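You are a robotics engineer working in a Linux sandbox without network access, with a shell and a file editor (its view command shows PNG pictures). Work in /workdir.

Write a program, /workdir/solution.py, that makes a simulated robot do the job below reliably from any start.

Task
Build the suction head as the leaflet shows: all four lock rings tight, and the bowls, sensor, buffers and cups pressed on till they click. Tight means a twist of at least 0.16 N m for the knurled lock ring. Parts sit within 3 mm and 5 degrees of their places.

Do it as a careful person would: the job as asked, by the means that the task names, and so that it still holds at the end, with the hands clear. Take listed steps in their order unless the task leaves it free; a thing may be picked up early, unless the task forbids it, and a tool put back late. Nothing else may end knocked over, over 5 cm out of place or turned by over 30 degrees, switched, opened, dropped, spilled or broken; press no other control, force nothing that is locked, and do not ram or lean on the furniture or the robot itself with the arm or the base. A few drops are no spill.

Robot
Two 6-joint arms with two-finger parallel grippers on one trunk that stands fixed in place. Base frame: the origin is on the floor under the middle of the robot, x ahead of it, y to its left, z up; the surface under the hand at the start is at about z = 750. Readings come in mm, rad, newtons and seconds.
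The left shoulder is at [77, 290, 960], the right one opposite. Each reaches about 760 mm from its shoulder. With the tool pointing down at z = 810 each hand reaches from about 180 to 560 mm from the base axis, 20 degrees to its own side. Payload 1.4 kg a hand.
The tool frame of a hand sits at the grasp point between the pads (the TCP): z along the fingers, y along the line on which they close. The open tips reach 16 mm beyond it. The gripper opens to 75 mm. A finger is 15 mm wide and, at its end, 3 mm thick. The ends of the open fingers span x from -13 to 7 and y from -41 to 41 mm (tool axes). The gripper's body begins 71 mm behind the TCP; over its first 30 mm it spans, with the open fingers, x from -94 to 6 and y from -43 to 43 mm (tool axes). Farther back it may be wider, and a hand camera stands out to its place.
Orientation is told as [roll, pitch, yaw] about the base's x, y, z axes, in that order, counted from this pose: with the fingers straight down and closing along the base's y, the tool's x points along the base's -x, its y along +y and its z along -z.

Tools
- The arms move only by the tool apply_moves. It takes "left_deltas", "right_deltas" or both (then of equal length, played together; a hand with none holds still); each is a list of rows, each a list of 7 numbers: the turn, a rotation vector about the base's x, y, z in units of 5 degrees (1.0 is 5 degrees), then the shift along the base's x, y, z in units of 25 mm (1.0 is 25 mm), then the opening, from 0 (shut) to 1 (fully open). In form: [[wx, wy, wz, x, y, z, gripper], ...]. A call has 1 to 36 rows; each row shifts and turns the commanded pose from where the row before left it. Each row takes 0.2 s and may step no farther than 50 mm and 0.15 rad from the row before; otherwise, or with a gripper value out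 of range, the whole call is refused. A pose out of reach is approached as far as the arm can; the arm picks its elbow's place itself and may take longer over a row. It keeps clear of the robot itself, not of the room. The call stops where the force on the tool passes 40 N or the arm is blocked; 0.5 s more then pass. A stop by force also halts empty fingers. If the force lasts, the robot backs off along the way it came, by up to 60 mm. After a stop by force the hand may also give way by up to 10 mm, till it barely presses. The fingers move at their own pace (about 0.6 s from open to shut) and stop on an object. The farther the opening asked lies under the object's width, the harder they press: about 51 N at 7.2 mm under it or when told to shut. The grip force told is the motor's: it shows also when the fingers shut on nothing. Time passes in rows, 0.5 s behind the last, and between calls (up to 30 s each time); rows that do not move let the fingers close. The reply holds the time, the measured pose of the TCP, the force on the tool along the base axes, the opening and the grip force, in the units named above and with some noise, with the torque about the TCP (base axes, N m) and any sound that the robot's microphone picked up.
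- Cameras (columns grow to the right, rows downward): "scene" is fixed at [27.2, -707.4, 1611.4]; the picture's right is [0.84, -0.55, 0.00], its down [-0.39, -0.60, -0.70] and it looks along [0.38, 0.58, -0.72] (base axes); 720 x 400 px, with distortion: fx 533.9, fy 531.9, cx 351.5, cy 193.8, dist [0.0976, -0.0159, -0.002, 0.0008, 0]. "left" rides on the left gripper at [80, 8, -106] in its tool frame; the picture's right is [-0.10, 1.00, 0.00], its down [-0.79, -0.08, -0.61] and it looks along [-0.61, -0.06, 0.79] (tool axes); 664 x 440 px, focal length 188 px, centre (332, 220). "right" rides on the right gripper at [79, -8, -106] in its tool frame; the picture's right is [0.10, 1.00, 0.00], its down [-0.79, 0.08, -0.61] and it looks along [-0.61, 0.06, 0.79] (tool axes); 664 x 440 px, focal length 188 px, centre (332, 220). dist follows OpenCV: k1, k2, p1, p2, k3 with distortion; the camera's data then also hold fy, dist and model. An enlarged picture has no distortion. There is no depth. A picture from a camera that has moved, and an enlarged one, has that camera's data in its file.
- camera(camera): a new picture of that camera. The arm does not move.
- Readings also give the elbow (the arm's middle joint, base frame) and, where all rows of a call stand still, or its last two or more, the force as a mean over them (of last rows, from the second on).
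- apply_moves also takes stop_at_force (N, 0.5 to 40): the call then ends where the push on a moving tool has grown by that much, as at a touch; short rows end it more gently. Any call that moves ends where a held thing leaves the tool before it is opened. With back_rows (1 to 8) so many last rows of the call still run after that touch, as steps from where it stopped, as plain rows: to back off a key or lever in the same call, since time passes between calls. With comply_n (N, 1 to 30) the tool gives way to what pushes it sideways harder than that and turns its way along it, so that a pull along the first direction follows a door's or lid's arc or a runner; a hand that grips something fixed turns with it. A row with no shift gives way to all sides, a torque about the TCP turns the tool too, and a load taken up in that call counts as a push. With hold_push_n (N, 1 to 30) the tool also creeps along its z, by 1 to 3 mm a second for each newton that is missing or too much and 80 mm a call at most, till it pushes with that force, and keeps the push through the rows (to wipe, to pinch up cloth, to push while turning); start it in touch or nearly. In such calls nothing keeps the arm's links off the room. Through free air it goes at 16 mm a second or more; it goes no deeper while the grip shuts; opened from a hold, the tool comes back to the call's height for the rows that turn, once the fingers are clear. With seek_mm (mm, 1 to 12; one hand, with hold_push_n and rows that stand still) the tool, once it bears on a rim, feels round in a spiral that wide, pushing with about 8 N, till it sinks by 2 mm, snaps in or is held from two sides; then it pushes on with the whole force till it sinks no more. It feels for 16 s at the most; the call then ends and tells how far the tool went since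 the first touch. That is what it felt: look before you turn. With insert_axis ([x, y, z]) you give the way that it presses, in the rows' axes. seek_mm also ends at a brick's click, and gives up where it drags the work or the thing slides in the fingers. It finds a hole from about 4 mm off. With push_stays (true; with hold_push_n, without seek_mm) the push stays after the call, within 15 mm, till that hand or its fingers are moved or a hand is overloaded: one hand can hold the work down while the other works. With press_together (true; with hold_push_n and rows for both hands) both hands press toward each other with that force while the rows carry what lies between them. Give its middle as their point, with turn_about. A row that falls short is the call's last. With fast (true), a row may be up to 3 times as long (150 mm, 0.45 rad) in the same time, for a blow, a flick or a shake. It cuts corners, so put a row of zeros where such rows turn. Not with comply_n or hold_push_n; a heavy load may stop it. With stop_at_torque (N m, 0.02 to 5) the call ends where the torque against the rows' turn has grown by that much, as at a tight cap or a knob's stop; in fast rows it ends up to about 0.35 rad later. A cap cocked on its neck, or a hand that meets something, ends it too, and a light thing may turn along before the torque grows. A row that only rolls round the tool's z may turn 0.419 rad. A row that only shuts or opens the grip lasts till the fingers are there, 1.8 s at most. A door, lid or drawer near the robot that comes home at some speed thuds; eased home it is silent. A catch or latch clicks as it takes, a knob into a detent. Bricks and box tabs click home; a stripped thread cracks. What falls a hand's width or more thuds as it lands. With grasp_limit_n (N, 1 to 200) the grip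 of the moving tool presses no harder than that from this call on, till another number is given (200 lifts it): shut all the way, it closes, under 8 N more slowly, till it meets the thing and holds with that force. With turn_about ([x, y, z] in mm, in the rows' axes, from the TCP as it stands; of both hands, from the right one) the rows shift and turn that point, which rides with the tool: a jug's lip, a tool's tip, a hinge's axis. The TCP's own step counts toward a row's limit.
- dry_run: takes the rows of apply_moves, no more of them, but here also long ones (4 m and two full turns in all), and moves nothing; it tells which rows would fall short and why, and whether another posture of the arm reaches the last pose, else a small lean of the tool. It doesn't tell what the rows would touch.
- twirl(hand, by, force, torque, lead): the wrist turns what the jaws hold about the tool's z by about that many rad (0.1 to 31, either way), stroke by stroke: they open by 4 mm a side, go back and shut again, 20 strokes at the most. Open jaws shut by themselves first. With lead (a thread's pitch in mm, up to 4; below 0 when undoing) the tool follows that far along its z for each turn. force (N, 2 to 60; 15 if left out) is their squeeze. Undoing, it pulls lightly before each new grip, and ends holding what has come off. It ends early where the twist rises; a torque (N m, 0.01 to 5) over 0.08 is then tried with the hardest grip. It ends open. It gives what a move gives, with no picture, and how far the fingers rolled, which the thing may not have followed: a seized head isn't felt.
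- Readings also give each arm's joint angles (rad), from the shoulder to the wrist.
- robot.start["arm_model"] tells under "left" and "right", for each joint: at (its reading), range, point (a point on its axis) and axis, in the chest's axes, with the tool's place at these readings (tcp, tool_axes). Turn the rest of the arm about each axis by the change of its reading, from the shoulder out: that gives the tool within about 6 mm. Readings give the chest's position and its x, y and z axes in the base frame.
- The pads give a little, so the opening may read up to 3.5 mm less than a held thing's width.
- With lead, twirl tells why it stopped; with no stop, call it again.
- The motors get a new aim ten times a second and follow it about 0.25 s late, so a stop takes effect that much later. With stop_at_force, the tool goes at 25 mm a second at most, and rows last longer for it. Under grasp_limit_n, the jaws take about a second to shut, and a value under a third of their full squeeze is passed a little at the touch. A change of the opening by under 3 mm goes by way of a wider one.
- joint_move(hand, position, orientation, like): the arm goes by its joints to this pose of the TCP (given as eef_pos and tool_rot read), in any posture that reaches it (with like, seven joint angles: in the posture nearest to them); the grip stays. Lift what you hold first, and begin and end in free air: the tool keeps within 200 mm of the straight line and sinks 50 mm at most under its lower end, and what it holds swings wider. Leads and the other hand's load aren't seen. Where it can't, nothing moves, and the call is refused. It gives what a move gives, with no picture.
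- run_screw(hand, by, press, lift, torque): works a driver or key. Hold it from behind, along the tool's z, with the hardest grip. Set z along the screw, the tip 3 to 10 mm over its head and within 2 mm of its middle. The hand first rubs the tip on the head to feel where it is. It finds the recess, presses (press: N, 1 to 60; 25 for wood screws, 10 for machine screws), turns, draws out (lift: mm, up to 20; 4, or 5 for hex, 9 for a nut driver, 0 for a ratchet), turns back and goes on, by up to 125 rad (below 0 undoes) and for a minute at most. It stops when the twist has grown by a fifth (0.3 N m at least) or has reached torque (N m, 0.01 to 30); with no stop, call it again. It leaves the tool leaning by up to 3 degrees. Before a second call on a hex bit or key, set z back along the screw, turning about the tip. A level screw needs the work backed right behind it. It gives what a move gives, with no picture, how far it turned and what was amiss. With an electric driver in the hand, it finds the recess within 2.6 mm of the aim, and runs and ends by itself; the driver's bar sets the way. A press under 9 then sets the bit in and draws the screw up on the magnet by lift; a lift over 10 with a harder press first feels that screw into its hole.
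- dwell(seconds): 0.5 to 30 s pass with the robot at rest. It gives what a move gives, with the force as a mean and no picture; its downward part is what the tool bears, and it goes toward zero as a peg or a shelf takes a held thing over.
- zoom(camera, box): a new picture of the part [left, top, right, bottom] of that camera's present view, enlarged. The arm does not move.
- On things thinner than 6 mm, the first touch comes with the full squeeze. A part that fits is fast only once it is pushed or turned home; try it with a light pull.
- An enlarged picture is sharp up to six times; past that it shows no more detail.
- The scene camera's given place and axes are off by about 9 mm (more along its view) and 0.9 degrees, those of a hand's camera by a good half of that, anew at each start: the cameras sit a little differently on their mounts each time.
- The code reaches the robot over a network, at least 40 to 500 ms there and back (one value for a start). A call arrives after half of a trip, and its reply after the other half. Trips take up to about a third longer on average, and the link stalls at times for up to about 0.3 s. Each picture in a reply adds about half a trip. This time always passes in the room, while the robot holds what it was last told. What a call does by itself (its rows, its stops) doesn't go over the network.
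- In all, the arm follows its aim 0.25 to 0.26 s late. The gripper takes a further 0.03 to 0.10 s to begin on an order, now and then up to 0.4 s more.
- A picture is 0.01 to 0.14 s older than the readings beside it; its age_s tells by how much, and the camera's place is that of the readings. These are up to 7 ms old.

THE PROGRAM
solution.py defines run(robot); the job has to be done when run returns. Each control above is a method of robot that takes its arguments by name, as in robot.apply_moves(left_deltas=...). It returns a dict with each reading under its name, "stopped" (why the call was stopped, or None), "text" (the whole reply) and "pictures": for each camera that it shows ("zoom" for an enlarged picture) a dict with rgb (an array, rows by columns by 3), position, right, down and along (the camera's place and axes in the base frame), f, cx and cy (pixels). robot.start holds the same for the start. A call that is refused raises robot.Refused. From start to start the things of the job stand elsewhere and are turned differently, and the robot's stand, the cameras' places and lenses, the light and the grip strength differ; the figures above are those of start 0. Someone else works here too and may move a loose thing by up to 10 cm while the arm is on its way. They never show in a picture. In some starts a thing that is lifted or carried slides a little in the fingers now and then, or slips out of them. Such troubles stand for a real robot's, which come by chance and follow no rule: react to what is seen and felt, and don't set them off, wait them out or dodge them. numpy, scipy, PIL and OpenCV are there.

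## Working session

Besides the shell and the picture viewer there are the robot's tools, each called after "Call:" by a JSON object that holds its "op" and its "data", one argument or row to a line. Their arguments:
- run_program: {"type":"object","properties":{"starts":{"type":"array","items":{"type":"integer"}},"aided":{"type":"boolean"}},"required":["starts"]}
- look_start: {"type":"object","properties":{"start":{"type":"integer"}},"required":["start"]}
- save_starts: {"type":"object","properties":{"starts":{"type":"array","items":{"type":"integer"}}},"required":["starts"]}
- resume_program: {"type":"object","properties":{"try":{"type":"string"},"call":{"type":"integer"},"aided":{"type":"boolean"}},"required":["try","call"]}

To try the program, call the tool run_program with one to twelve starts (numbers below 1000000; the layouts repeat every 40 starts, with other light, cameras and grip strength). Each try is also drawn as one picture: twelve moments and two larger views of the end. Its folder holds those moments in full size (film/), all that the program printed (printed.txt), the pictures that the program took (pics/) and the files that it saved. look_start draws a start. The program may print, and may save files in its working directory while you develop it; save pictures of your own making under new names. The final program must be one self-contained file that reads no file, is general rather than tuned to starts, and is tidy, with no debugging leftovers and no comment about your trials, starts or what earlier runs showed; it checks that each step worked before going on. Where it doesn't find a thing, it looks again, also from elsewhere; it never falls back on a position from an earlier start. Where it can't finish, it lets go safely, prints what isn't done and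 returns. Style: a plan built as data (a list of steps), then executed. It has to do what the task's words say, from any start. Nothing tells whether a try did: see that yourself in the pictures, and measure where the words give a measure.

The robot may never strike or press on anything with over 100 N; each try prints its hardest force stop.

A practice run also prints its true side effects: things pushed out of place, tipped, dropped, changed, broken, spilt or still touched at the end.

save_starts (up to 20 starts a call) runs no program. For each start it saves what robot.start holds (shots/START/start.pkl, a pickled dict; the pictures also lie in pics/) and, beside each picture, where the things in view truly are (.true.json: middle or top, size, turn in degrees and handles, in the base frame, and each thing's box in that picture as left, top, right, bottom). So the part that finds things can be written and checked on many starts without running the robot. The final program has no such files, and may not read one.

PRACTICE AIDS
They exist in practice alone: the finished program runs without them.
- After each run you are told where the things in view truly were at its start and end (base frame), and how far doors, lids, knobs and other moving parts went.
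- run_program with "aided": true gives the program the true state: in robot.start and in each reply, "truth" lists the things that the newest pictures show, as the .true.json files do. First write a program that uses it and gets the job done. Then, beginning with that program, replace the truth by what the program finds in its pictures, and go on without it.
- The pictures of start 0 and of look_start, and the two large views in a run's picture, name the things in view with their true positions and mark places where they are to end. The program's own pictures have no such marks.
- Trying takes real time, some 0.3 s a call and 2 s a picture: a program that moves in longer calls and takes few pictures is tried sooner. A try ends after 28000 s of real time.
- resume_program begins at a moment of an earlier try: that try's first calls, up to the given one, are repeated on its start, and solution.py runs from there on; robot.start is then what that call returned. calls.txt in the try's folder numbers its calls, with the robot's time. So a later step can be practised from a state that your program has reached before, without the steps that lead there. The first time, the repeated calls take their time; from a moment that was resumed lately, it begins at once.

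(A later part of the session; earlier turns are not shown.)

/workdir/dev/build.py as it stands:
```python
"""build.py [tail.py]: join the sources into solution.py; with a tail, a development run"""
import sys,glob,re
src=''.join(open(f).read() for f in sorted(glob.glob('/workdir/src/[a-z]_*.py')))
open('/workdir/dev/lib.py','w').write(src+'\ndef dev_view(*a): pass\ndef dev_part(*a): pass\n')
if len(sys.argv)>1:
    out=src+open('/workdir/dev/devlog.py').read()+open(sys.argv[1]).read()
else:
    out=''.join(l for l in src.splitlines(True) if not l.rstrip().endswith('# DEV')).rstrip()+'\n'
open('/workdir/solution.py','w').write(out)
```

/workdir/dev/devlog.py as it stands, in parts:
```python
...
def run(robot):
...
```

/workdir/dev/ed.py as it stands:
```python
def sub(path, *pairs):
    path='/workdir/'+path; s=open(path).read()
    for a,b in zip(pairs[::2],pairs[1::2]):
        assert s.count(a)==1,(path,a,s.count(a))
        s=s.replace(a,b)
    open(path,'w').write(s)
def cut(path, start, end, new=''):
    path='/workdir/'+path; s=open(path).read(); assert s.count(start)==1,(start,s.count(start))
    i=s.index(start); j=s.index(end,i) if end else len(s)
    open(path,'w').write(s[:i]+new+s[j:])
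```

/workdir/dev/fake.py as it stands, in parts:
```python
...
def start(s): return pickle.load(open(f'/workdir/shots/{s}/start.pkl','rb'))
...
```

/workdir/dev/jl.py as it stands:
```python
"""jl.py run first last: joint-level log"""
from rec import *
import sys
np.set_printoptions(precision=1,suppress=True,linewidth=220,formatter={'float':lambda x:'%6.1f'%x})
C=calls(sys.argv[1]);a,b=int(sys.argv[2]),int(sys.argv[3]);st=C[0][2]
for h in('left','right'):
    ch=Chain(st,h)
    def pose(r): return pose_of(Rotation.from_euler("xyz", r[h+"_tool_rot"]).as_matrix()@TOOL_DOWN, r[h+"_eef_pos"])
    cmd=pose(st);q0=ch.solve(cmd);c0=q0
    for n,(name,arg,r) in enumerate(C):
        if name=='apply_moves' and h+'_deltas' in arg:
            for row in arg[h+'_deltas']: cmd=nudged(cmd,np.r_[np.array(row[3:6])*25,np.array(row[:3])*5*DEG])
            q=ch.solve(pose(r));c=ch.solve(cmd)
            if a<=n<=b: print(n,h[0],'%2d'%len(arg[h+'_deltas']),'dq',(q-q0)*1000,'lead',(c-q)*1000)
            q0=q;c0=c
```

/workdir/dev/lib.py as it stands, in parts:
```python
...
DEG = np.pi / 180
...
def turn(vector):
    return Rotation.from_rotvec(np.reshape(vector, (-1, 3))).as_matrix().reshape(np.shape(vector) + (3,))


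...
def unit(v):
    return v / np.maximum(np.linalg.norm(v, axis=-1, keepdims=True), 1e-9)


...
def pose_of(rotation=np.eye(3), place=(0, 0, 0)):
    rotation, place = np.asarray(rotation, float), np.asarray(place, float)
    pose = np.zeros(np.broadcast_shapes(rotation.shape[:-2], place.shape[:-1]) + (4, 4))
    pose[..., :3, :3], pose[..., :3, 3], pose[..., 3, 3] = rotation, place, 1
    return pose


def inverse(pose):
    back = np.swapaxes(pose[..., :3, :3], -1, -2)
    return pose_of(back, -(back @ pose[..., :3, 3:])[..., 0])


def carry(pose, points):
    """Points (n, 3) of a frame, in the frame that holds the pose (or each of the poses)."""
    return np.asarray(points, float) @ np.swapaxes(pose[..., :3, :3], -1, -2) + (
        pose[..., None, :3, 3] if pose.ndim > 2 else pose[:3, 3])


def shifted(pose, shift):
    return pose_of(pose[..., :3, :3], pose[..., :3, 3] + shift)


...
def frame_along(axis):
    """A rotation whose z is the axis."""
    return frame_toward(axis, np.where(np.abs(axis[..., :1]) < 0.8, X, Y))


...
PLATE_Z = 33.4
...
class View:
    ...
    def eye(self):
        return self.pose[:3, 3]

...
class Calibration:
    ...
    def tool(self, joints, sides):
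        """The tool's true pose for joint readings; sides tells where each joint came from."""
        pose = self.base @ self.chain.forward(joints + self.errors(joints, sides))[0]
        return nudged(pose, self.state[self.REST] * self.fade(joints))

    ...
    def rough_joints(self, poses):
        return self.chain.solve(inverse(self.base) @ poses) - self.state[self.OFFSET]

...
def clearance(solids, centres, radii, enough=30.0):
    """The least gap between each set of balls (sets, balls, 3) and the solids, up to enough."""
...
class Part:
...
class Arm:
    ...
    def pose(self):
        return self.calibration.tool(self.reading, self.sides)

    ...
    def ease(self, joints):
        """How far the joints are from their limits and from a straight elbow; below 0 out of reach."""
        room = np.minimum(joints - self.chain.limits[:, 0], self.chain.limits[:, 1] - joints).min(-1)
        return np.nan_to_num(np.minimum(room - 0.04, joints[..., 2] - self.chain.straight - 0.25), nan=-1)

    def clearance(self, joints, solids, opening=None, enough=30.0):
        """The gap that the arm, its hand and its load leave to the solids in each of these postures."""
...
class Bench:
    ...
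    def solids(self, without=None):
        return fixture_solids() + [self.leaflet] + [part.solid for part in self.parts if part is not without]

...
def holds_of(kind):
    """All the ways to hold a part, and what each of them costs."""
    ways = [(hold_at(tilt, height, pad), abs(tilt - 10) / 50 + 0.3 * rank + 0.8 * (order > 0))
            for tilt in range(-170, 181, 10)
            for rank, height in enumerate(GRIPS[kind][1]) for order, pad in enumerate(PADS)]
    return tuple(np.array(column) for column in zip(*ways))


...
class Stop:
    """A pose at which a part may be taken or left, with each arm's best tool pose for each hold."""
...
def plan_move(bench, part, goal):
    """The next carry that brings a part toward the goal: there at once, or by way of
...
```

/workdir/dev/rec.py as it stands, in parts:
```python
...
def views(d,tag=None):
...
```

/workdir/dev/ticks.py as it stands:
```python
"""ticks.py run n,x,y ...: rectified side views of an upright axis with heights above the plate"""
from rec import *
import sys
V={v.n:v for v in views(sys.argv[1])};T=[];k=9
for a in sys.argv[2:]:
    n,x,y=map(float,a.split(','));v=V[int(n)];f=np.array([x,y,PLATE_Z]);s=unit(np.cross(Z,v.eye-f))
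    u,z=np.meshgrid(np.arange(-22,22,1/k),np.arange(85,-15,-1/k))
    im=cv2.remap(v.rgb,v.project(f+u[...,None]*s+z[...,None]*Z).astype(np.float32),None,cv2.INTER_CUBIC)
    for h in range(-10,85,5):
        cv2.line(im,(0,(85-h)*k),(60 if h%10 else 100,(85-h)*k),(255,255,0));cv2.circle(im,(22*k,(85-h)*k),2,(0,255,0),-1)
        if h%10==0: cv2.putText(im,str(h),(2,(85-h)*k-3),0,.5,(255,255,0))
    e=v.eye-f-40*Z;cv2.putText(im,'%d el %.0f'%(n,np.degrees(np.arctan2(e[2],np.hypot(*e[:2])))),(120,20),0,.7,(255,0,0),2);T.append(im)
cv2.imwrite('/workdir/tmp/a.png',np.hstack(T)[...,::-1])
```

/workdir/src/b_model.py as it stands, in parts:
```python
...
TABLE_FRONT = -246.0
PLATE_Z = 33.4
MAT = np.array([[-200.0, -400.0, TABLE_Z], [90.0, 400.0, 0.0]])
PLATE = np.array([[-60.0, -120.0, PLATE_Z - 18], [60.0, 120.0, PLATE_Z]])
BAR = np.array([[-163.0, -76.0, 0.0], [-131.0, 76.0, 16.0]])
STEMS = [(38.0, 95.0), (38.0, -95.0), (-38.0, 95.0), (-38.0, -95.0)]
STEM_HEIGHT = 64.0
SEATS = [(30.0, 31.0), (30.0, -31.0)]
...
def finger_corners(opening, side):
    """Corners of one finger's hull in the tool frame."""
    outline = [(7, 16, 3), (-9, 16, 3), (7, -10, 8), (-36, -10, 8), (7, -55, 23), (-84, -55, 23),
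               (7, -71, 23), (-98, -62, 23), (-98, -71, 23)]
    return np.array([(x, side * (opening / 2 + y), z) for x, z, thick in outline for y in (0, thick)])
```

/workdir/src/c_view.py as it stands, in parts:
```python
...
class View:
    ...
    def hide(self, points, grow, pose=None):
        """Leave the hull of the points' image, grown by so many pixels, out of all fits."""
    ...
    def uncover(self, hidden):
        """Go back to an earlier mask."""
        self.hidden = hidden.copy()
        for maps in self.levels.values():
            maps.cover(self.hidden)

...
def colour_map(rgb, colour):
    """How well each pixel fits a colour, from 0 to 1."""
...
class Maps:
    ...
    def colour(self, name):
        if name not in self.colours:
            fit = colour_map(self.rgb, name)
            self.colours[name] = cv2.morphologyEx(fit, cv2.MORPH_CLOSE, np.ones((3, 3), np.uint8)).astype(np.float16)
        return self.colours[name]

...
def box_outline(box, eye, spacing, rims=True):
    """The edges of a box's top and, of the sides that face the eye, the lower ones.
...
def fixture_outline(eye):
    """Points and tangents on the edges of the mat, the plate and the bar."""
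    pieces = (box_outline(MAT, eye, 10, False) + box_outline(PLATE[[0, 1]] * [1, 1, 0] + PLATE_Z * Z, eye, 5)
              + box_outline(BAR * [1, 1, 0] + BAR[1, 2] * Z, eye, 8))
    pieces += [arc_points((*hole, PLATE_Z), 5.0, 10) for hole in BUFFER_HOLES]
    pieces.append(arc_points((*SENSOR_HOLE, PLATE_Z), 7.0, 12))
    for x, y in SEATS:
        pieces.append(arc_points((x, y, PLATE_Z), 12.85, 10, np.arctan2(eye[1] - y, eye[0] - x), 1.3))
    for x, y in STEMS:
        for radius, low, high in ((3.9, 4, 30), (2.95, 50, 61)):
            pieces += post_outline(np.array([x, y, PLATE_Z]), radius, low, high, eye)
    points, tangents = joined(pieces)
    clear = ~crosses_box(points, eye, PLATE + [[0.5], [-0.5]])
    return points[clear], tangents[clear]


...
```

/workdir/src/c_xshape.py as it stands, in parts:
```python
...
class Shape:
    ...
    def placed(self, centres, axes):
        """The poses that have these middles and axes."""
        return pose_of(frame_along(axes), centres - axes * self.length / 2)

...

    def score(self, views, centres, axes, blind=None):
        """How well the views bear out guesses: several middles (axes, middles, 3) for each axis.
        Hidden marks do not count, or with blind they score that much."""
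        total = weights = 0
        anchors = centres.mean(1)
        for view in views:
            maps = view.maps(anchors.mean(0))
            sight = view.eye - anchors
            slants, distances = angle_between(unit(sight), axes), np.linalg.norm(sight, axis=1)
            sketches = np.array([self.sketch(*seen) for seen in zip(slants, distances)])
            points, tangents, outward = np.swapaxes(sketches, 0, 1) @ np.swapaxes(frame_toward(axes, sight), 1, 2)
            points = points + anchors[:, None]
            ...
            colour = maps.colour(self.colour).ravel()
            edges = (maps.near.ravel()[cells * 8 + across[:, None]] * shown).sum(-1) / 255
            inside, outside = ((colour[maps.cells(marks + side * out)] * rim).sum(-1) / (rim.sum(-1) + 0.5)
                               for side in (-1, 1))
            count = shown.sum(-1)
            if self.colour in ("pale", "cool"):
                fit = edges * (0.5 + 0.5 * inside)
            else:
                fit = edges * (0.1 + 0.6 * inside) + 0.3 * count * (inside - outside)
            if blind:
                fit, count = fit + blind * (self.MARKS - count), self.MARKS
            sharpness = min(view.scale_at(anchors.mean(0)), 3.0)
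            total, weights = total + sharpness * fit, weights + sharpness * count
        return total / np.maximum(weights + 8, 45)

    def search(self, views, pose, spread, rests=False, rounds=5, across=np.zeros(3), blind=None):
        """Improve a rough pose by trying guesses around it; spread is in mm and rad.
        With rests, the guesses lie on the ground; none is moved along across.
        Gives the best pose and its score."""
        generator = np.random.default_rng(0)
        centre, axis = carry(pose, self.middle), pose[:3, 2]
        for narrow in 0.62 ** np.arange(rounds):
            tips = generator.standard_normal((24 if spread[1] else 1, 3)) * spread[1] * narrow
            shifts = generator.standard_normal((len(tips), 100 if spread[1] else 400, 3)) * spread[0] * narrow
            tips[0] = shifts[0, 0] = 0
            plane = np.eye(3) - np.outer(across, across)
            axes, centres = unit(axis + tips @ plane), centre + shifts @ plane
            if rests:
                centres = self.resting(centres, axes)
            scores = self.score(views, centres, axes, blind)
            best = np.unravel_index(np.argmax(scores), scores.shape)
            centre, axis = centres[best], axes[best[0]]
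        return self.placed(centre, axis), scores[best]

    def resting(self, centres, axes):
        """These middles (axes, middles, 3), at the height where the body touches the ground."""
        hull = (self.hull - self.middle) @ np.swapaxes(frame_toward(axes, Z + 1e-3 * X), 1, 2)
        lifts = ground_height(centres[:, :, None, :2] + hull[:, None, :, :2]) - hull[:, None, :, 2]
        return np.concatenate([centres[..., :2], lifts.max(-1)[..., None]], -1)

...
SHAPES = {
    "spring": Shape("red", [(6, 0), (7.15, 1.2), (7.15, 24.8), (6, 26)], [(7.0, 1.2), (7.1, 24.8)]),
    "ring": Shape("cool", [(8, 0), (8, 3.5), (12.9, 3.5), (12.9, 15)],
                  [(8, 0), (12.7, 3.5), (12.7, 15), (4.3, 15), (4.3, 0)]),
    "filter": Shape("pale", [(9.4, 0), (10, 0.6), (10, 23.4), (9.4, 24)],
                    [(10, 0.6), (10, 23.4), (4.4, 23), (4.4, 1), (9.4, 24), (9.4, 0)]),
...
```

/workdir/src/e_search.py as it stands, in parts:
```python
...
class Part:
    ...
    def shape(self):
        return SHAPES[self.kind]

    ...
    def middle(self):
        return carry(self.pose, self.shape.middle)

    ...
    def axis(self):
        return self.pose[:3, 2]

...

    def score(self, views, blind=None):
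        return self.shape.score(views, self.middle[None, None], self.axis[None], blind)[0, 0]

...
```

View /workdir/tmp/a.png

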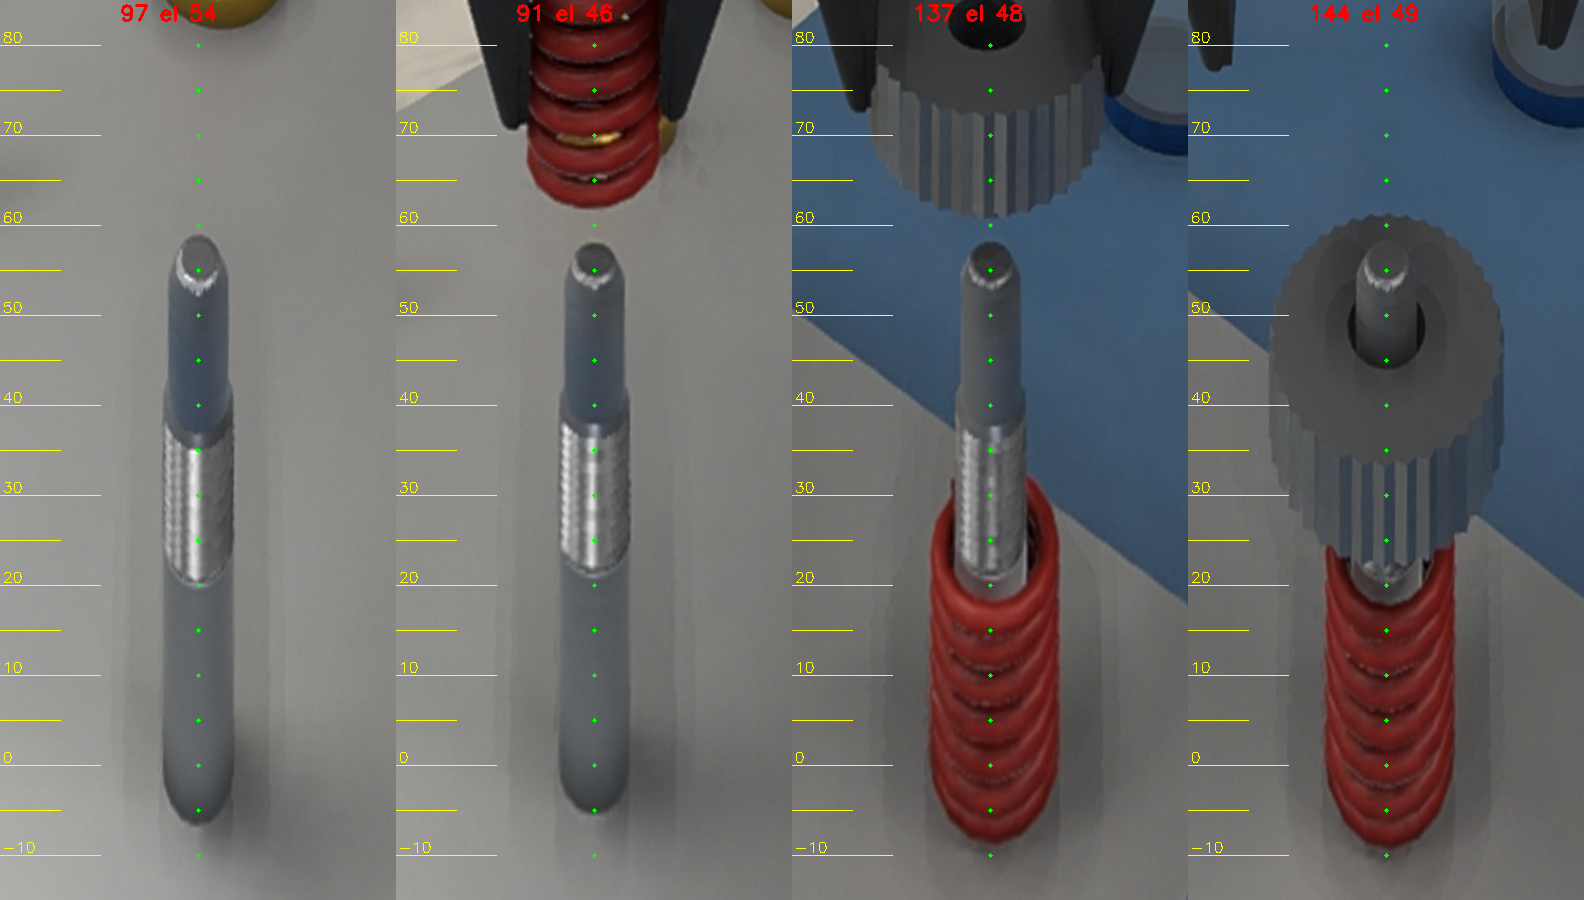

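```bash
cd /workdir/dev && python jl.py 015_start5 43 143 | sort -n | cut -c1-130
```

```text
43 r 27 dq [1284.0  281.1 -222.1  -16.5 -196.6 -1594.9] lead [   5.0    1.1   22.4  -17.7   -2.5   -1.7]
46 r  1 dq [   4.7   12.4   67.7  -87.7   -0.0    4.0] lead [   6.9    4.8   18.3  -14.4    0.1   11.2]
47 r  5 dq [   2.2   10.9   30.9  -49.7    1.0    5.5] lead [   7.9   12.1   12.8   -8.1    8.4    6.8]
48 r  5 dq [   4.8   -2.6   10.3   -4.9    0.9    1.3] lead [   5.0   15.4    3.2   -2.7    8.5    6.4]
49 r  3 dq [   0.7   28.9   20.7  -45.5   -0.1   -1.1] lead [  -2.4    9.3   13.0  -11.0    1.5    2.1]
51 r  1 dq [  -1.1   -0.1    0.4   -3.4   -2.0    0.4] lead [  -1.2    9.4   12.6   -7.7    3.4    1.7]
52 r  5 dq [  -1.7  -31.4  -41.6   74.1   -0.0   -0.9] lead [   0.0  -16.8  -12.9    9.8    1.4    1.9]
53 r  2 dq [  -1.9  -35.2  -87.3  121.9    0.0   -1.7] lead [   0.2  -13.7  -15.3   11.1    1.4    2.7]
55 r 21 dq [-457.3 -417.2  496.9 -205.2  171.5 1517.0] lead [  -6.0   11.0    0.3   -0.2    3.6    1.9]
58 r  5 dq [   4.0    7.2   36.6  -50.6   -3.9   -5.0] lead [   8.3   11.7    8.9   -8.0   10.3   10.1]
60 r  3 dq [   1.5   15.7   28.9  -39.7    0.4    1.5] lead [  -1.4   10.0    7.9   -9.1    1.1    0.2]
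61 r  3 dq [  -0.8   20.3   20.1  -43.4   -0.0    1.2] lead [   0.9    7.2   14.3   -4.8    1.5    0.4]
62 r  8 dq [   1.7   74.3   76.8 -149.1    0.1   -0.3] lead [  -1.7    9.7   13.9  -11.9    1.5    1.9]
63 r  1 dq [  -0.7   -1.2    2.2   -3.1    0.1    1.3] lead [  -1.0   10.8   11.7   -8.8    1.4    0.6]
64 r 11 dq [  -0.1  -89.2 -121.2  206.4   -0.4   -2.0] lead [   0.1  -13.5  -15.5   13.1    2.0    3.7]
66 r 19 dq [-1830.7 -439.9   94.9  470.7   23.4   57.0] lead [  -9.7   -3.7   -6.9    6.8   -3.2   -5.1]
67 l 20 dq [1231.1 -156.3  770.9 -934.5 -226.8 -772.5] lead [   6.1   -2.8   12.7  -15.7   -4.3   -8.2]
70 l  1 dq [   9.3   78.4   54.7 -124.5    1.6    0.7] lead [   1.4   14.1   10.7  -13.9   -0.8    0.5]
71 l  5 dq [   4.2   52.7   27.2  -76.9    3.0    2.0] lead [  -0.1    9.1   11.9  -12.0    4.0    2.4]
72 l  5 dq [ -10.3   -6.6    4.8   -3.9   -7.9   -7.8] lead [   7.8   13.4    6.3   -8.0   11.0    8.1]
73 l  4 dq [  -3.1   81.3   38.6 -117.0   -0.0   -0.8] lead [   3.3   12.6    6.3   -9.6    2.1    1.5]
75 l  6 dq [  -1.5 -125.1  -60.9  176.2   -0.5   -1.5] lead [   1.7   -5.2   -9.0    1.5    2.5    2.1]
76 l  5 dq [  19.2   53.2   11.9  -59.8   10.7   16.0] lead [   6.4   15.2    5.0  -10.1    6.2    7.0]
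77 l  5 dq [  -0.9    2.7   -5.0    0.3   -2.3   -0.2] lead [   7.9   13.6    7.8  -10.3    7.9    7.5]
78 l  4 dq [   1.7   84.7   37.4 -121.8   -0.2    1.5] lead [  -0.2   12.3    6.3   -7.8    1.9   -0.3]
80 l  1 dq [  -4.0   -1.1   -0.0   -0.2   -1.9   -3.3] lead [   3.8   13.4    6.3   -7.7    3.8    3.0]
81 l  5 dq [   0.6  -95.6  -52.5  143.3   -1.0    0.0] lead [   0.8   -8.8   -4.1   -5.5    2.7    1.1]
82 l  2 dq [   2.7  -95.3  -75.0  164.6    2.9    1.1] lead [  -1.2  -11.5  -12.8    6.7   -1.2    0.0]
84 l 11 dq [ 598.3  250.3 -498.5  150.9  219.6  707.1] lead [   2.7    8.9   13.3   -6.9    6.7    1.4]
87 l  5 dq [   0.7   11.6   51.5  -63.4    6.0   -2.1] lead [   3.7   10.8    9.2   -4.5    1.6    5.8]
88 l  5 dq [  -6.1   -1.6   -7.1    7.1   -7.1   -0.0] lead [   9.3   12.1   15.8   -9.7    6.3    6.5]
89 l  5 dq [  -0.1    2.3    5.1   -1.4   -0.5   -2.1] lead [  11.6   10.3   13.4   -9.5    7.5    9.2]
90 l  5 dq [   2.8    0.4   -2.9    3.6   -1.6    0.7] lead [  11.0    9.3   16.7  -13.8   10.1   10.1]
92 l  3 dq [  -1.3   17.1   31.4  -44.5   -0.3   -1.3] lead [   5.2   11.3   12.8  -14.3    2.5    3.6]
93 l  3 dq [   2.3   -0.3    8.9  -13.7    0.6    2.2] lead [   1.5   30.9   33.2  -45.2    1.6    0.1]
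94 l  8 dq [   2.8   -8.9   40.5  -52.7    1.2    1.3] lead [   8.5  108.1   65.3 -138.6    1.0    1.0]
95 l  1 dq [  -3.6  -19.7   -3.9   11.5    0.6   -1.1] lead [  12.2  127.8   69.2 -150.1    0.4    2.1]
96 l 12 dq [  -3.9  -72.7 -172.3  243.0   -0.0    0.2] lead [   0.2  -13.7   -5.4   -0.7    2.2    2.1]
98 l 19 dq [ 437.9  542.7 -441.3  282.4 -166.9 -1539.6] lead [   6.7    6.2    0.3   -6.7   -2.9   -4.7]
101 l  1 dq [  -1.5   21.7   68.6  -95.6   -0.0    2.3] lead [  -3.1   16.1    9.8  -10.3   -6.5   -0.3]
102 l  5 dq [   5.7   21.4   29.7  -50.7   -0.2   -2.3] lead [   5.4   18.0    2.4   -4.4    6.2   10.5]
103 l  5 dq [  -5.8    4.1  -11.5    6.8   -1.7    4.4] lead [   9.9   17.5   10.3   -7.6    7.0    7.1]
104 l  3 dq [   0.1   30.4   20.5  -44.9    0.1   -0.9] lead [   2.6   12.7   13.1  -14.3    1.5    2.9]
106 l  1 dq [  -1.4   -2.0    8.2  -14.1   -0.3   -0.1] lead [   4.0   14.7    4.9   -0.3    1.8    3.0]
107 l  5 dq [  -0.0  -40.8  -33.8   77.5    2.1   -0.7] lead [   2.7  -12.6  -11.1    1.2   -0.4    2.7]
108 l  2 dq [  -0.3  -51.4  -63.2  114.6   -0.0   -0.3] lead [   3.0   -9.0  -17.5    7.1    1.7    2.3]
110 l 19 dq [-299.5  255.8 -465.3   44.5  163.0 1530.8] lead [  -4.3   16.3   -0.6   -0.4    6.4    9.3]
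113 l  5 dq [   7.4    7.2   40.2  -50.5    1.4   -1.5] lead [   1.4   15.7    1.9   -1.5    2.6    6.7]
114 l  5 dq [  -6.6    0.1   10.5   -8.3   -5.0   -0.6] lead [   5.0   15.9  -11.5    8.4    5.7    6.4]
115 l  5 dq [  -0.1   -1.6  -26.5   24.0    0.2   -2.0] lead [   5.1   17.6   11.4  -12.0    5.8    7.7]
117 l  2 dq [  -0.3    5.0   28.6  -33.5   -0.1   -0.3] lead [   0.2   19.1    3.2   -3.8    0.4    1.6]
118 l  2 dq [   1.1   11.9   19.1  -29.0    0.4    1.0] lead [  -1.1   13.6   10.2   -7.3   -0.1    0.3]
119 l  1 dq [  -0.6   -0.4    1.9   -1.5   -0.1   -0.6] lead [  -0.5   14.0    8.3   -5.8    0.1    0.9]
120 l  9 dq [  -1.2  -21.0 -152.7  175.8   -0.4   -2.2] lead [   1.2  -15.3   -9.2    4.2    0.7    3.5]
122 l 13 dq [-125.7 -967.0 1516.3 -640.4 -202.0 -613.2] lead [  -1.0   11.4    8.5   -6.3   -6.7  -10.4]
125 l  1 dq [   3.4   96.9   70.8 -166.8    2.3    2.9] lead [  -3.5    9.3   14.1  -14.9   -2.7   -3.5]
126 l  5 dq [   3.3   46.1   31.9  -80.8    0.6    3.7] lead [   2.5   13.7    8.0   -9.7    3.8    2.1]
127 l  2 dq [   0.1   44.9   14.4  -55.2   -0.1   -0.0] lead [  -1.0   12.3   10.4  -12.5   -0.6   -2.0]
129 l  1 dq [  -0.7    0.8    0.9   -1.5   -0.2   -0.7] lead [  -0.4   11.5    9.5  -11.0   -0.4   -1.4]
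130 l  5 dq [  -1.7  -90.3  -45.0  127.4    1.5   -0.5] lead [   0.7  -12.2  -10.2    9.1   -2.2   -1.5]
131 l  2 dq [  -5.1  -99.6  -76.4  173.9    0.7   -2.4] lead [  -2.4  -10.5  -11.9    3.4   -1.5    0.3]
133 l 13 dq [ 322.1  801.5 -1305.9  442.1  216.6  680.8] lead [  -0.1   13.7    5.6   -6.6    4.1    3.2]
136 l  5 dq [  -1.5    9.1   38.6  -47.7   -1.8   -4.2] lead [   1.7    9.4   15.5  -13.4    3.1    6.9]
138 l  2 dq [  -1.3   12.5   21.0  -28.6   -0.5   -1.2] lead [  -1.2    5.1   19.1  -17.0   -0.8   -0.1]
139 l  2 dq [  -1.6    7.0   30.9  -39.9   -0.2   -0.6] lead [  -0.9   12.1    7.0   -4.8   -1.1   -0.7]
140 l  1 dq [  -1.3    4.0   16.8  -18.8   -2.1   -0.3] lead [  -1.1   12.0    6.2   -8.0    0.8   -1.0]
141 l  1 dq [  -0.8    6.5   15.4  -21.9   -2.9    0.2] lead [  -1.7   10.0    7.0   -4.7    1.6   -1.5]
142 l  1 dq [   1.2    0.3    1.4   -2.6    1.4    1.1] lead [  -2.9    9.7    5.6   -2.1    0.1   -2.6]
143 l  7 dq [  -2.2  -17.2 -125.0  142.2   -0.8   -2.0] lead [  -0.3  -22.4    1.6   -1.8   -0.5    0.7]
```

```bash
cd /workdir/dev && cat >> rec.py <<'E'
class _U(pickle.Unpickler):
    def persistent_load(s, i): return None
    def find_class(s, m, n):
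        import lib
        return getattr(lib,n) if 'run_path' in m else super().find_class(m, n)
def restore(run,name): return _U(open(f'/workdir/runs/{run}/ck_{name}.pkl','rb')).load()[1]
E
tail -16 ../runs/015_start6/dev.txt | head -7 | cut -c1-200; cat > t4.py <<'E'
from rec import *
b=restore('015_start6','survey')
p=min((q for q in b.parts if q.kind=='spring'),key=lambda q:np.linalg.norm(q.middle-[-172,102,13]))
goal=Stop(b,p,pose_of(place=[-38,-95,PLATE_Z]),80,4);m=plan_move(b,p,goal);a=m.arm
print(a.hand,m.hold,a.foot)
for i,(h,c) in enumerate(zip(*holds_of('spring'))):
    if i%9==0 and np.isfinite(goal.costs[:,i]+m.start.costs[:,i]).any(): print(round(np.degrees(np.arctan2(-h[0,2],-h[2,2]))),goal.costs[:,i],m.start.costs[:,i])
tools=pose_of(turn(np.arange(24)[:,None]*15*DEG*Z),[-38,-95,PLATE_Z])@inverse(m.hold)
for lift in (4,80):
    j=a.calibration.rough_joints(shifted(tools,lift*Z));print(a.ease(j));print(a.clearance(np.nan_to_num(j),b.solids(p),22.5,14.))
print(a.chain.limits,a.chain.straight)
E
python t4.py
```

```text
  at part [-1.11  0.97 -1.47]
  width 13.5
  hold 0.58 0.76 0.74 w 13.5 [ -1.25  -0.1  -11.26  -0.2  -18.29  -0.07]
Traceback (most recent call last):
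  File "solution.py", line 1750, in run
    try: end = main(REC)
               ~~~~^^^^^
right [[-0.94  0.    0.34 -5.47]
 [ 0.    1.    0.   -0.  ]
 [-0.34  0.   -0.94 25.04]
 [ 0.    0.    0.    1.  ]] [-319.1  -155.74  158.83]
-30 [ inf 2.19] [1.41 2.25]
-20 [inf 2.4] [0.81 0.63]
40 [2.38 2.5 ] [1.05 2.54]
50 [2.37 2.52] [1.67  inf]
[ 0.39  0.39  0.4   0.45  0.52  0.61  0.72  0.75  0.49  0.2  -0.12 -0.46 -0.83 -1.04 -0.66 -0.3   0.04  0.34  0.62  0.79  0.67  0.57  0.49  0.43]
[ 3.89  1.75 -0.47  6.46  6.46  6.46  6.46  6.46  6.46  6.46  6.46  6.46  6.46  6.46  6.46  6.46  6.46  6.46  6.46  6.46  6.46  6.46 -0.47  1.75]
[ 0.15  0.14  0.16  0.2   0.26  0.34  0.44  0.54  0.48  0.2  -0.12 -0.46 -0.83 -1.03 -0.66 -0.3   0.04  0.34  0.61  0.5   0.4   0.31  0.23  0.18]
[14. 14. 14. 14. 14. 14. 14. 14. 14. 14. 14. 14. 14. 14. 14. 14. 14. 14. 14. 14. 14. 14. 14. 14.]
[[-2.58  3.02]
 [-1.54  2.06]
 [ 0.03  3.05]
 [-1.54  1.54]
 [ 0.03  3.11]
 [-2.06  2.06]] 0.24015423839504546
```

```bash
cd /workdir/dev && cat > p.py <<'E'
from ed import *
sub('src/b_model.py','PLATE_Z = 33.4','PLATE_Z = 32.0','STEM_HEIGHT = 64.0','STEM_HEIGHT = 56.0','[-131.0, 76.0, 16.0]','[-131.0, 76.0, 14.6]')
sub('src/c_view.py','box_outline(MAT, eye, 10, False)','box_outline(MAT - 1.2 * Z, eye, 10, False)','((3.9, 4, 30), (2.95, 50, 61))','((3.9, 4, 24), (3.3, 44, 54))',
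'''            fit = colour_map(self.rgb, name)
            self.colours[name] = cv2.morphologyEx(fit, cv2.MORPH_CLOSE, np.ones((3, 3), np.uint8)).astype(np.float16)
''','''            fit = cv2.morphologyEx(colour_map(self.rgb, name), cv2.MORPH_CLOSE, np.ones((3, 3), np.uint8))
            if name == "red":
                for blob in cv2.findContours((fit > 0.5).astype(np.uint8), cv2.RETR_EXTERNAL, cv2.CHAIN_APPROX_SIMPLE)[0]:
                    cv2.fillConvexPoly(fit, cv2.convexHull(blob), 1.0)
            self.colours[name] = fit.astype(np.float16)
''')
sub('src/c_xshape.py','''            else:
                fit = edges * (0.1 + 0.6 * inside) + 0.3 * count * (inside - outside)
''','''            else:
                share = 0.6 if self.colour == "red" else 0.3
                fit = (1 - share) * edges * (0.15 + 0.85 * inside) + share * count * (inside - outside)
''')
E
python p.py; python build.py e3.py; cat > holdt.py <<'E'
"""holdt.py run...: the in-hand search from displaced guesses"""
from rec import *
import sys
g=np.random.default_rng(1)
for d in sys.argv[1:]:
    V={v.n:v for v in views(d)};f=open(f'/workdir/runs/{d}/fits.pkl','rb');ref=None
    while True:
        try: tag,kind,ns,P=pickle.load(f)
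        except EOFError: break
        if tag!='hold': last=(tag,P); ref=None; continue
        v=V[ns[0]];S=SHAPES[kind];tool=v.pose@inverse(v.mount)
        if ref is None:
            h=inverse(V[max(n for n in V if n<v.n)].tool)@last[1];ref=pose_of(frame_along(unit(h[:3,2]*[1,0,1])),h[:3,3]*[1,0,1])
        v.uncover(0*v.hidden)
        for side in (-1,1): v.hide(np.maximum(finger_corners(v.width,side),[0,-100,-100]),3,v.mount)
        P=tool@ref;o=[]
        for dx,dz,t in ((0,0,0),(0,4,0),(0,-4,0),(3,0,0),(0,0,12),(0,0,-12)):
            c=carry(ref,S.middle)+[dx,0,dz];E=tool@S.placed(c,turn(t*DEG*Y)@ref[:3,2])
            s0=Part(kind,E).score([v],.45);Q,s1=S.search([v],E,(4.,10*DEG),rounds=6,across=tool[:3,1],blind=.45);q=inverse(tool)@Q
            o.append('%.2f>%.2f (%4.1f %4.1f %3.0f)'%(s0,s1,*(carry(q,S.middle)-carry(ref,S.middle))[::2],np.cross(ref[:3,2],q[:3,2])[1]*57))
        print(v.n,kind[:4],' '.join(o))
E
python holdt.py 015_start5 015_start6 014_start5 014_start6
```

```text
54 spri 0.66>0.74 (11.9 -16.9 -17) 0.62>0.68 ( 7.3 -9.8 -16) 0.46>0.72 (12.3 -19.2 -18) 0.51>0.73 (12.4 -18.5 -18) 0.64>0.74 (11.9 -17.0 -17) 0.62>0.73 (12.1 -18.7 -17)
57 spri 0.63>0.67 ( 5.2 -6.3  -8) 0.59>0.67 ( 6.0 -7.6 -10) 0.48>0.65 (13.1 -20.5 -18) 0.50>0.66 (12.8 -20.8 -16) 0.63>0.65 ( 9.6 -13.7 -16) 0.61>0.66 (12.6 -19.2 -16)
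59 spri 0.63>0.73 (11.7 -15.4 -16) 0.59>0.67 ( 6.9 -9.8 -10) 0.47>0.71 (12.1 -19.1 -17) 0.50>0.73 (11.6 -15.2 -16) 0.63>0.73 (11.6 -15.0 -16) 0.59>0.73 (11.8 -15.5 -16)
83 spri 0.62>0.72 (-5.9  8.0   1) 0.53>0.72 (-5.9  8.1   0) 0.48>0.72 (-5.8  8.0   1) 0.44>0.72 (-5.8  7.9   1) 0.63>0.69 (-2.7  4.6   1) 0.61>0.72 (-6.0  8.1   1)
86 spri 0.61>0.66 (-6.7 11.9  -8) 0.53>0.66 (-6.5 11.5  -9) 0.47>0.63 (-2.4  5.5  -2) 0.45>0.63 (-0.5  2.0   1) 0.57>0.66 (-6.5 11.5  -0) 0.58>0.63 (-0.8  2.4   1)
91 spri 0.61>0.66 (-5.9 10.0  18) 0.52>0.67 (-7.7 10.4   1) 0.50>0.62 (-0.6  1.6  -8) 0.42>0.66 (-6.5  9.9   4) 0.58>0.67 (-2.1  2.9  27) 0.58>0.67 (-7.3 10.0   1)
109 filt 0.58>0.68 (-0.2 -0.7   1) 0.36>0.67 ( 1.1 -2.5   1) 0.46>0.67 (-0.8 -0.1   2) 0.32>0.65 ( 1.2 -2.7   0) 0.55>0.67 (-0.7 -0.3   1) 0.44>0.67 ( 1.5 -3.1  -0)
112 filt 0.46>0.56 (-0.2 -1.3  12) 0.32>0.57 (-0.4 -1.1  11) 0.37>0.48 ( 6.1 -9.9  -1) 0.30>0.51 (-6.7  7.8  12) 0.50>0.57 (-1.0  0.0  10) 0.37>0.53 ( 0.8 -2.4   2)
116 filt 0.46>0.55 ( 1.1 -2.7   3) 0.29>0.50 (-5.5  5.1   2) 0.39>0.55 (-0.7 -0.2   2) 0.28>0.54 ( 1.4 -2.9  -2) 0.48>0.52 (-3.6  4.6  11) 0.38>0.55 ( 1.0 -2.5   3)
132 ring 0.62>0.68 (-2.1  1.6  -3) 0.24>0.69 (-3.9  4.8  -4) 0.45>0.65 (-0.1 -0.1   3) 0.26>0.68 (-2.0  2.0  -3) 0.56>0.68 (-2.3  2.5  -1) 0.44>0.67 (-1.4  0.7  -3)
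135 ring 0.66>0.70 ( 1.8 -3.2   3) 0.20>0.70 ( 1.7 -3.0   3) 0.52>0.65 ( 4.9 -7.9   4) 0.29>0.71 ( 1.2 -2.2   2) 0.53>0.70 (-0.1 -0.5   1) 0.43>0.69 ( 2.7 -4.8   2)
137 ring 0.69>0.70 ( 2.1 -3.7   3) 0.34>0.73 (-1.7  2.0  -1) 0.49>0.69 ( 2.9 -5.0   4) 0.28>0.70 ( 2.6 -4.6   4) 0.61>0.70 ( 2.0 -3.7   3) 0.51>0.69 ( 2.8 -4.8   5)
54 spri 0.57>0.64 (-1.5  1.3  -8) 0.41>0.75 ( 2.5 -10.1 -19) 0.54>0.77 ( 3.8 -8.4 -18) 0.36>0.75 ( 2.6 -10.2 -19) 0.46>0.69 (-3.7 -3.0 -19) 0.56>0.79 (10.7 -16.7 -18)
58 spri 0.58>0.73 (11.9 -22.0 -15) 0.41>0.69 ( 6.4 -12.3 -12) 0.63>0.73 (11.8 -22.0 -15) 0.39>0.74 (11.6 -21.7 -16) 0.47>0.74 (11.7 -21.9 -17) 0.60>0.74 (11.6 -21.7 -16)
54 spri 0.57>0.73 ( 1.3 -4.7 -18) 0.48>0.77 ( 3.7 -7.5 -18) 0.43>0.80 (13.0 -19.0 -19) 0.40>0.78 ( 4.9 -8.9 -18) 0.53>0.79 ( 6.9 -11.3 -19) 0.41>0.73 ( 1.9 -5.5 -18)
```

```bash
cd /workdir/dev && cat > p.py <<'E'
from ed import *
sub('src/c_xshape.py','''    def score(self, views, centres, axes, blind=None):
        """How well the views bear out guesses: several middles (axes, middles, 3) for each axis.
        Hidden marks do not count, or with blind they score that much."""
''','''    def score(self, views, centres, axes):
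        """How well the views bear out guesses: several middles (axes, middles, 3) for each axis."""
''','''            if blind:
                fit, count = fit + blind * (self.MARKS - count), self.MARKS
''','','rounds=5, across=np.zeros(3), blind=None):','rounds=5):','scores = self.score(views, centres, axes, blind)','scores = self.score(views, centres, axes)',
'''        With rests, the guesses lie on the ground; none is moved along across.
        Gives the best pose and its score."""''','''        With rests, the guesses lie on the ground.  Gives the best pose and its score."""''',
'''            plane = np.eye(3) - np.outer(across, across)
            axes, centres = unit(axis + tips @ plane), centre + shifts @ plane
''','''            axes, centres = unit(axis + tips), centre + shifts
''',
'''    def resting(self''','''    def slipped(self, view, pose, tool):
        """The best of the poses to which the body may have slid and swung between the pads, and its score."""
        swings = np.arange(-30, 31, 3.0)[:, None]
        along, across = (steps.ravel() for steps in np.meshgrid(np.arange(-12, 12.1, 0.75), np.arange(-4, 4.1, 1.0)))
        turns, pad = turn(swings * DEG * tool[:3, 1]), carry(tool, 10 * Z)
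        axes = turns @ pose[:3, 2]
        centres = ((pad + turns @ (carry(pose, self.middle) - pad))[:, None] + along[:, None] * axes[:, None]
                   + across[:, None] * np.cross(axes, tool[:3, 1])[:, None])
        scores = self.score([view], centres, axes)
        unlikely = 0.006 * np.abs(swings) + 0.005 * np.abs(along) + 0.03 * np.abs(across)
        best = np.unravel_index(np.argmax(scores - unlikely), scores.shape)
        return self.placed(centres[best], axes[best[0]]), scores[best]

    def resting(self''')
sub('src/e_search.py','''    def score(self, views, blind=None):
        return self.shape.score(views, self.middle[None, None], self.axis[None], blind)[0, 0]''','''    def score(self, views):
        return self.shape.score(views, self.middle[None, None], self.axis[None])[0, 0]''')
sub('dev/holdt.py',"s0=Part(kind,E).score([v],.45);Q,s1=S.search([v],E,(4.,10*DEG),rounds=6,across=tool[:3,1],blind=.45)","s0=Part(kind,E).score([v]);Q,s1=S.slipped(v,E,tool)","c=carry(ref,S.middle)+[dx,0,dz]","c=carry(ref,S.middle)+dx*np.cross(Y,ref[:3,2])+dz*ref[:3,2]")
E
python p.py; python build.py e3.py; python holdt.py 015_start5 015_start6 014_start5 014_start6
```

```text
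54 spri 0.84>0.84 ( 0.0 -0.0  -0) 0.38>0.83 ( 0.1  0.5  -0) 0.53>0.85 ( 0.0  0.2  -0) 0.45>0.81 (-2.3  4.2  -0) 0.82>0.82 (-0.3 -0.7  12) 0.78>0.84 ( 0.3  0.6  -9)
57 spri 0.81>0.84 ( 0.1  0.7  -0) 0.39>0.82 ( 0.1  0.5  -0) 0.51>0.82 ( 0.2  1.0  -0) 0.42>0.81 (-2.3  4.2  -0) 0.81>0.83 (-0.3 -0.7  12) 0.77>0.81 ( 0.3 -0.2  -9)
59 spri 0.81>0.83 ( 0.1  0.7  -0) 0.39>0.80 ( 0.1  0.5  -0) 0.51>0.82 ( 0.2  1.0  -0) 0.46>0.78 (-2.3  4.2  -0) 0.80>0.82 (-0.3 -0.7  12) 0.76>0.79 ( 0.3 -0.2  -9)
83 spri 0.84>0.84 (-0.0  0.0   0) 0.22>0.82 (-0.1 -0.2   0) 0.34>0.84 ( 0.1  0.2   0) 0.76>0.84 (-2.0  3.1   0) 0.81>0.81 ( 0.0  0.0  12) 0.80>0.82 ( 0.1  0.7 -12)
86 spri 0.82>0.82 (-0.0 -0.0   0) 0.31>0.81 (-0.1 -0.2   0) 0.29>0.83 ( 0.1  0.2   0) 0.68>0.82 (-2.0  3.1   0) 0.77>0.81 (-0.2  0.1   6) 0.78>0.82 ( 0.2  0.7  -9)
91 spri 0.81>0.81 ( 0.0 -0.0   0) 0.29>0.80 (-0.1 -0.2   0) 0.28>0.81 ( 0.1  0.2   0) 0.74>0.82 (-2.0  3.1   0) 0.77>0.80 (-0.5 -0.6   9) 0.78>0.83 ( 0.2  0.7  -9)
109 filt 0.63>0.71 (-0.1 -0.7   0) 0.39>0.70 (-0.2 -1.0   0) 0.30>0.72 (-0.2 -1.2   0) 0.52>0.70 (-2.7  2.0   0) 0.58>0.69 (-0.6  0.3   6) 0.43>0.71 ( 1.1 -3.2   0)
112 filt 0.46>0.54 (-0.1 -0.7   0) 0.31>0.54 (-0.2 -1.0   0) 0.26>0.51 (-0.2 -1.2   0) 0.37>0.58 (-1.6  0.3  12) 0.51>0.58 (-0.3 -0.7  12) 0.34>0.54 ( 1.1 -3.2   0)
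116 filt 0.46>0.55 (-0.3 -1.5   0) 0.32>0.57 (-0.2 -1.0   0) 0.20>0.54 (-0.2 -1.2   0) 0.41>0.55 (-2.7  2.0   0) 0.49>0.54 (-0.3 -0.7  12) 0.35>0.58 ( 1.1 -3.2  -0)
132 ring 0.67>0.70 ( 0.1 -0.9   3) 0.30>0.69 (-0.3 -0.9   0) 0.11>0.73 (-0.2 -0.5   0) 0.54>0.71 (-2.3  2.4   0) 0.60>0.67 (-0.8  0.4   6) 0.44>0.68 ( 0.9 -2.5   0)
135 ring 0.73>0.75 (-0.3 -0.7   0) 0.35>0.79 (-0.1 -0.2   0) 0.08>0.81 (-0.2 -0.5   0) 0.50>0.75 (-2.3  2.4   0) 0.56>0.79 (-1.3  1.5   0) 0.42>0.75 ( 0.9 -2.5   0)
137 ring 0.78>0.78 (-0.0 -0.0   0) 0.35>0.77 (-0.1 -0.2   0) 0.17>0.80 (-0.2 -0.5   0) 0.61>0.78 (-2.3  2.4   0) 0.66>0.81 (-1.3  1.5   0) 0.52>0.76 ( 1.2 -1.8   0)
54 spri 0.75>0.78 ( 0.8 -2.1  -0) 0.81>0.81 ( 1.1 -3.0  -0) 0.65>0.83 ( 1.1 -3.2   3) 0.49>0.82 (-1.2  0.4  -0) 0.47>0.80 ( 0.3 -1.8   3) 0.64>0.80 ( 0.8 -1.1  -6)
58 spri 0.68>0.81 (-0.4 -2.2   0) 0.73>0.81 (-0.4 -2.5   0) 0.34>0.81 (-0.3 -2.0   0) 0.70>0.79 (-2.5  0.4   3) 0.49>0.79 (-0.8 -2.1  12) 0.71>0.79 ( 0.1 -1.5 -12)
54 spri 0.79>0.79 ( 0.0 -0.0  -0) 0.76>0.82 ( 0.6 -1.6  -0) 0.67>0.77 (-0.9  2.3  -0) 0.23>0.79 (-2.2  3.2  -0) 0.68>0.79 (-0.3  0.4   3) 0.37>0.78 (-0.6  1.6  -6)
```

```bash
cd /workdir/dev && sed -i 's/PLATE_Z\]/float(os.environ.get("PZ",PLATE_Z))]/; s/^import sys/import sys,os/; s/arange(85,-15/arange(TOP,TOP-100/; s/(85-h)/(TOP-h)/g; s/range(-10,85,5)/range(TOP-95,TOP,5)/; s/;k=9/;k=9;TOP=int(os.environ.get("TOP",85))/' ticks.py && PZ=33.4 TOP=60 python ticks.py 015_start5 112,30,-31 97,30,31 121,30,-31 97,-34,46
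```

```text
(no output)
```

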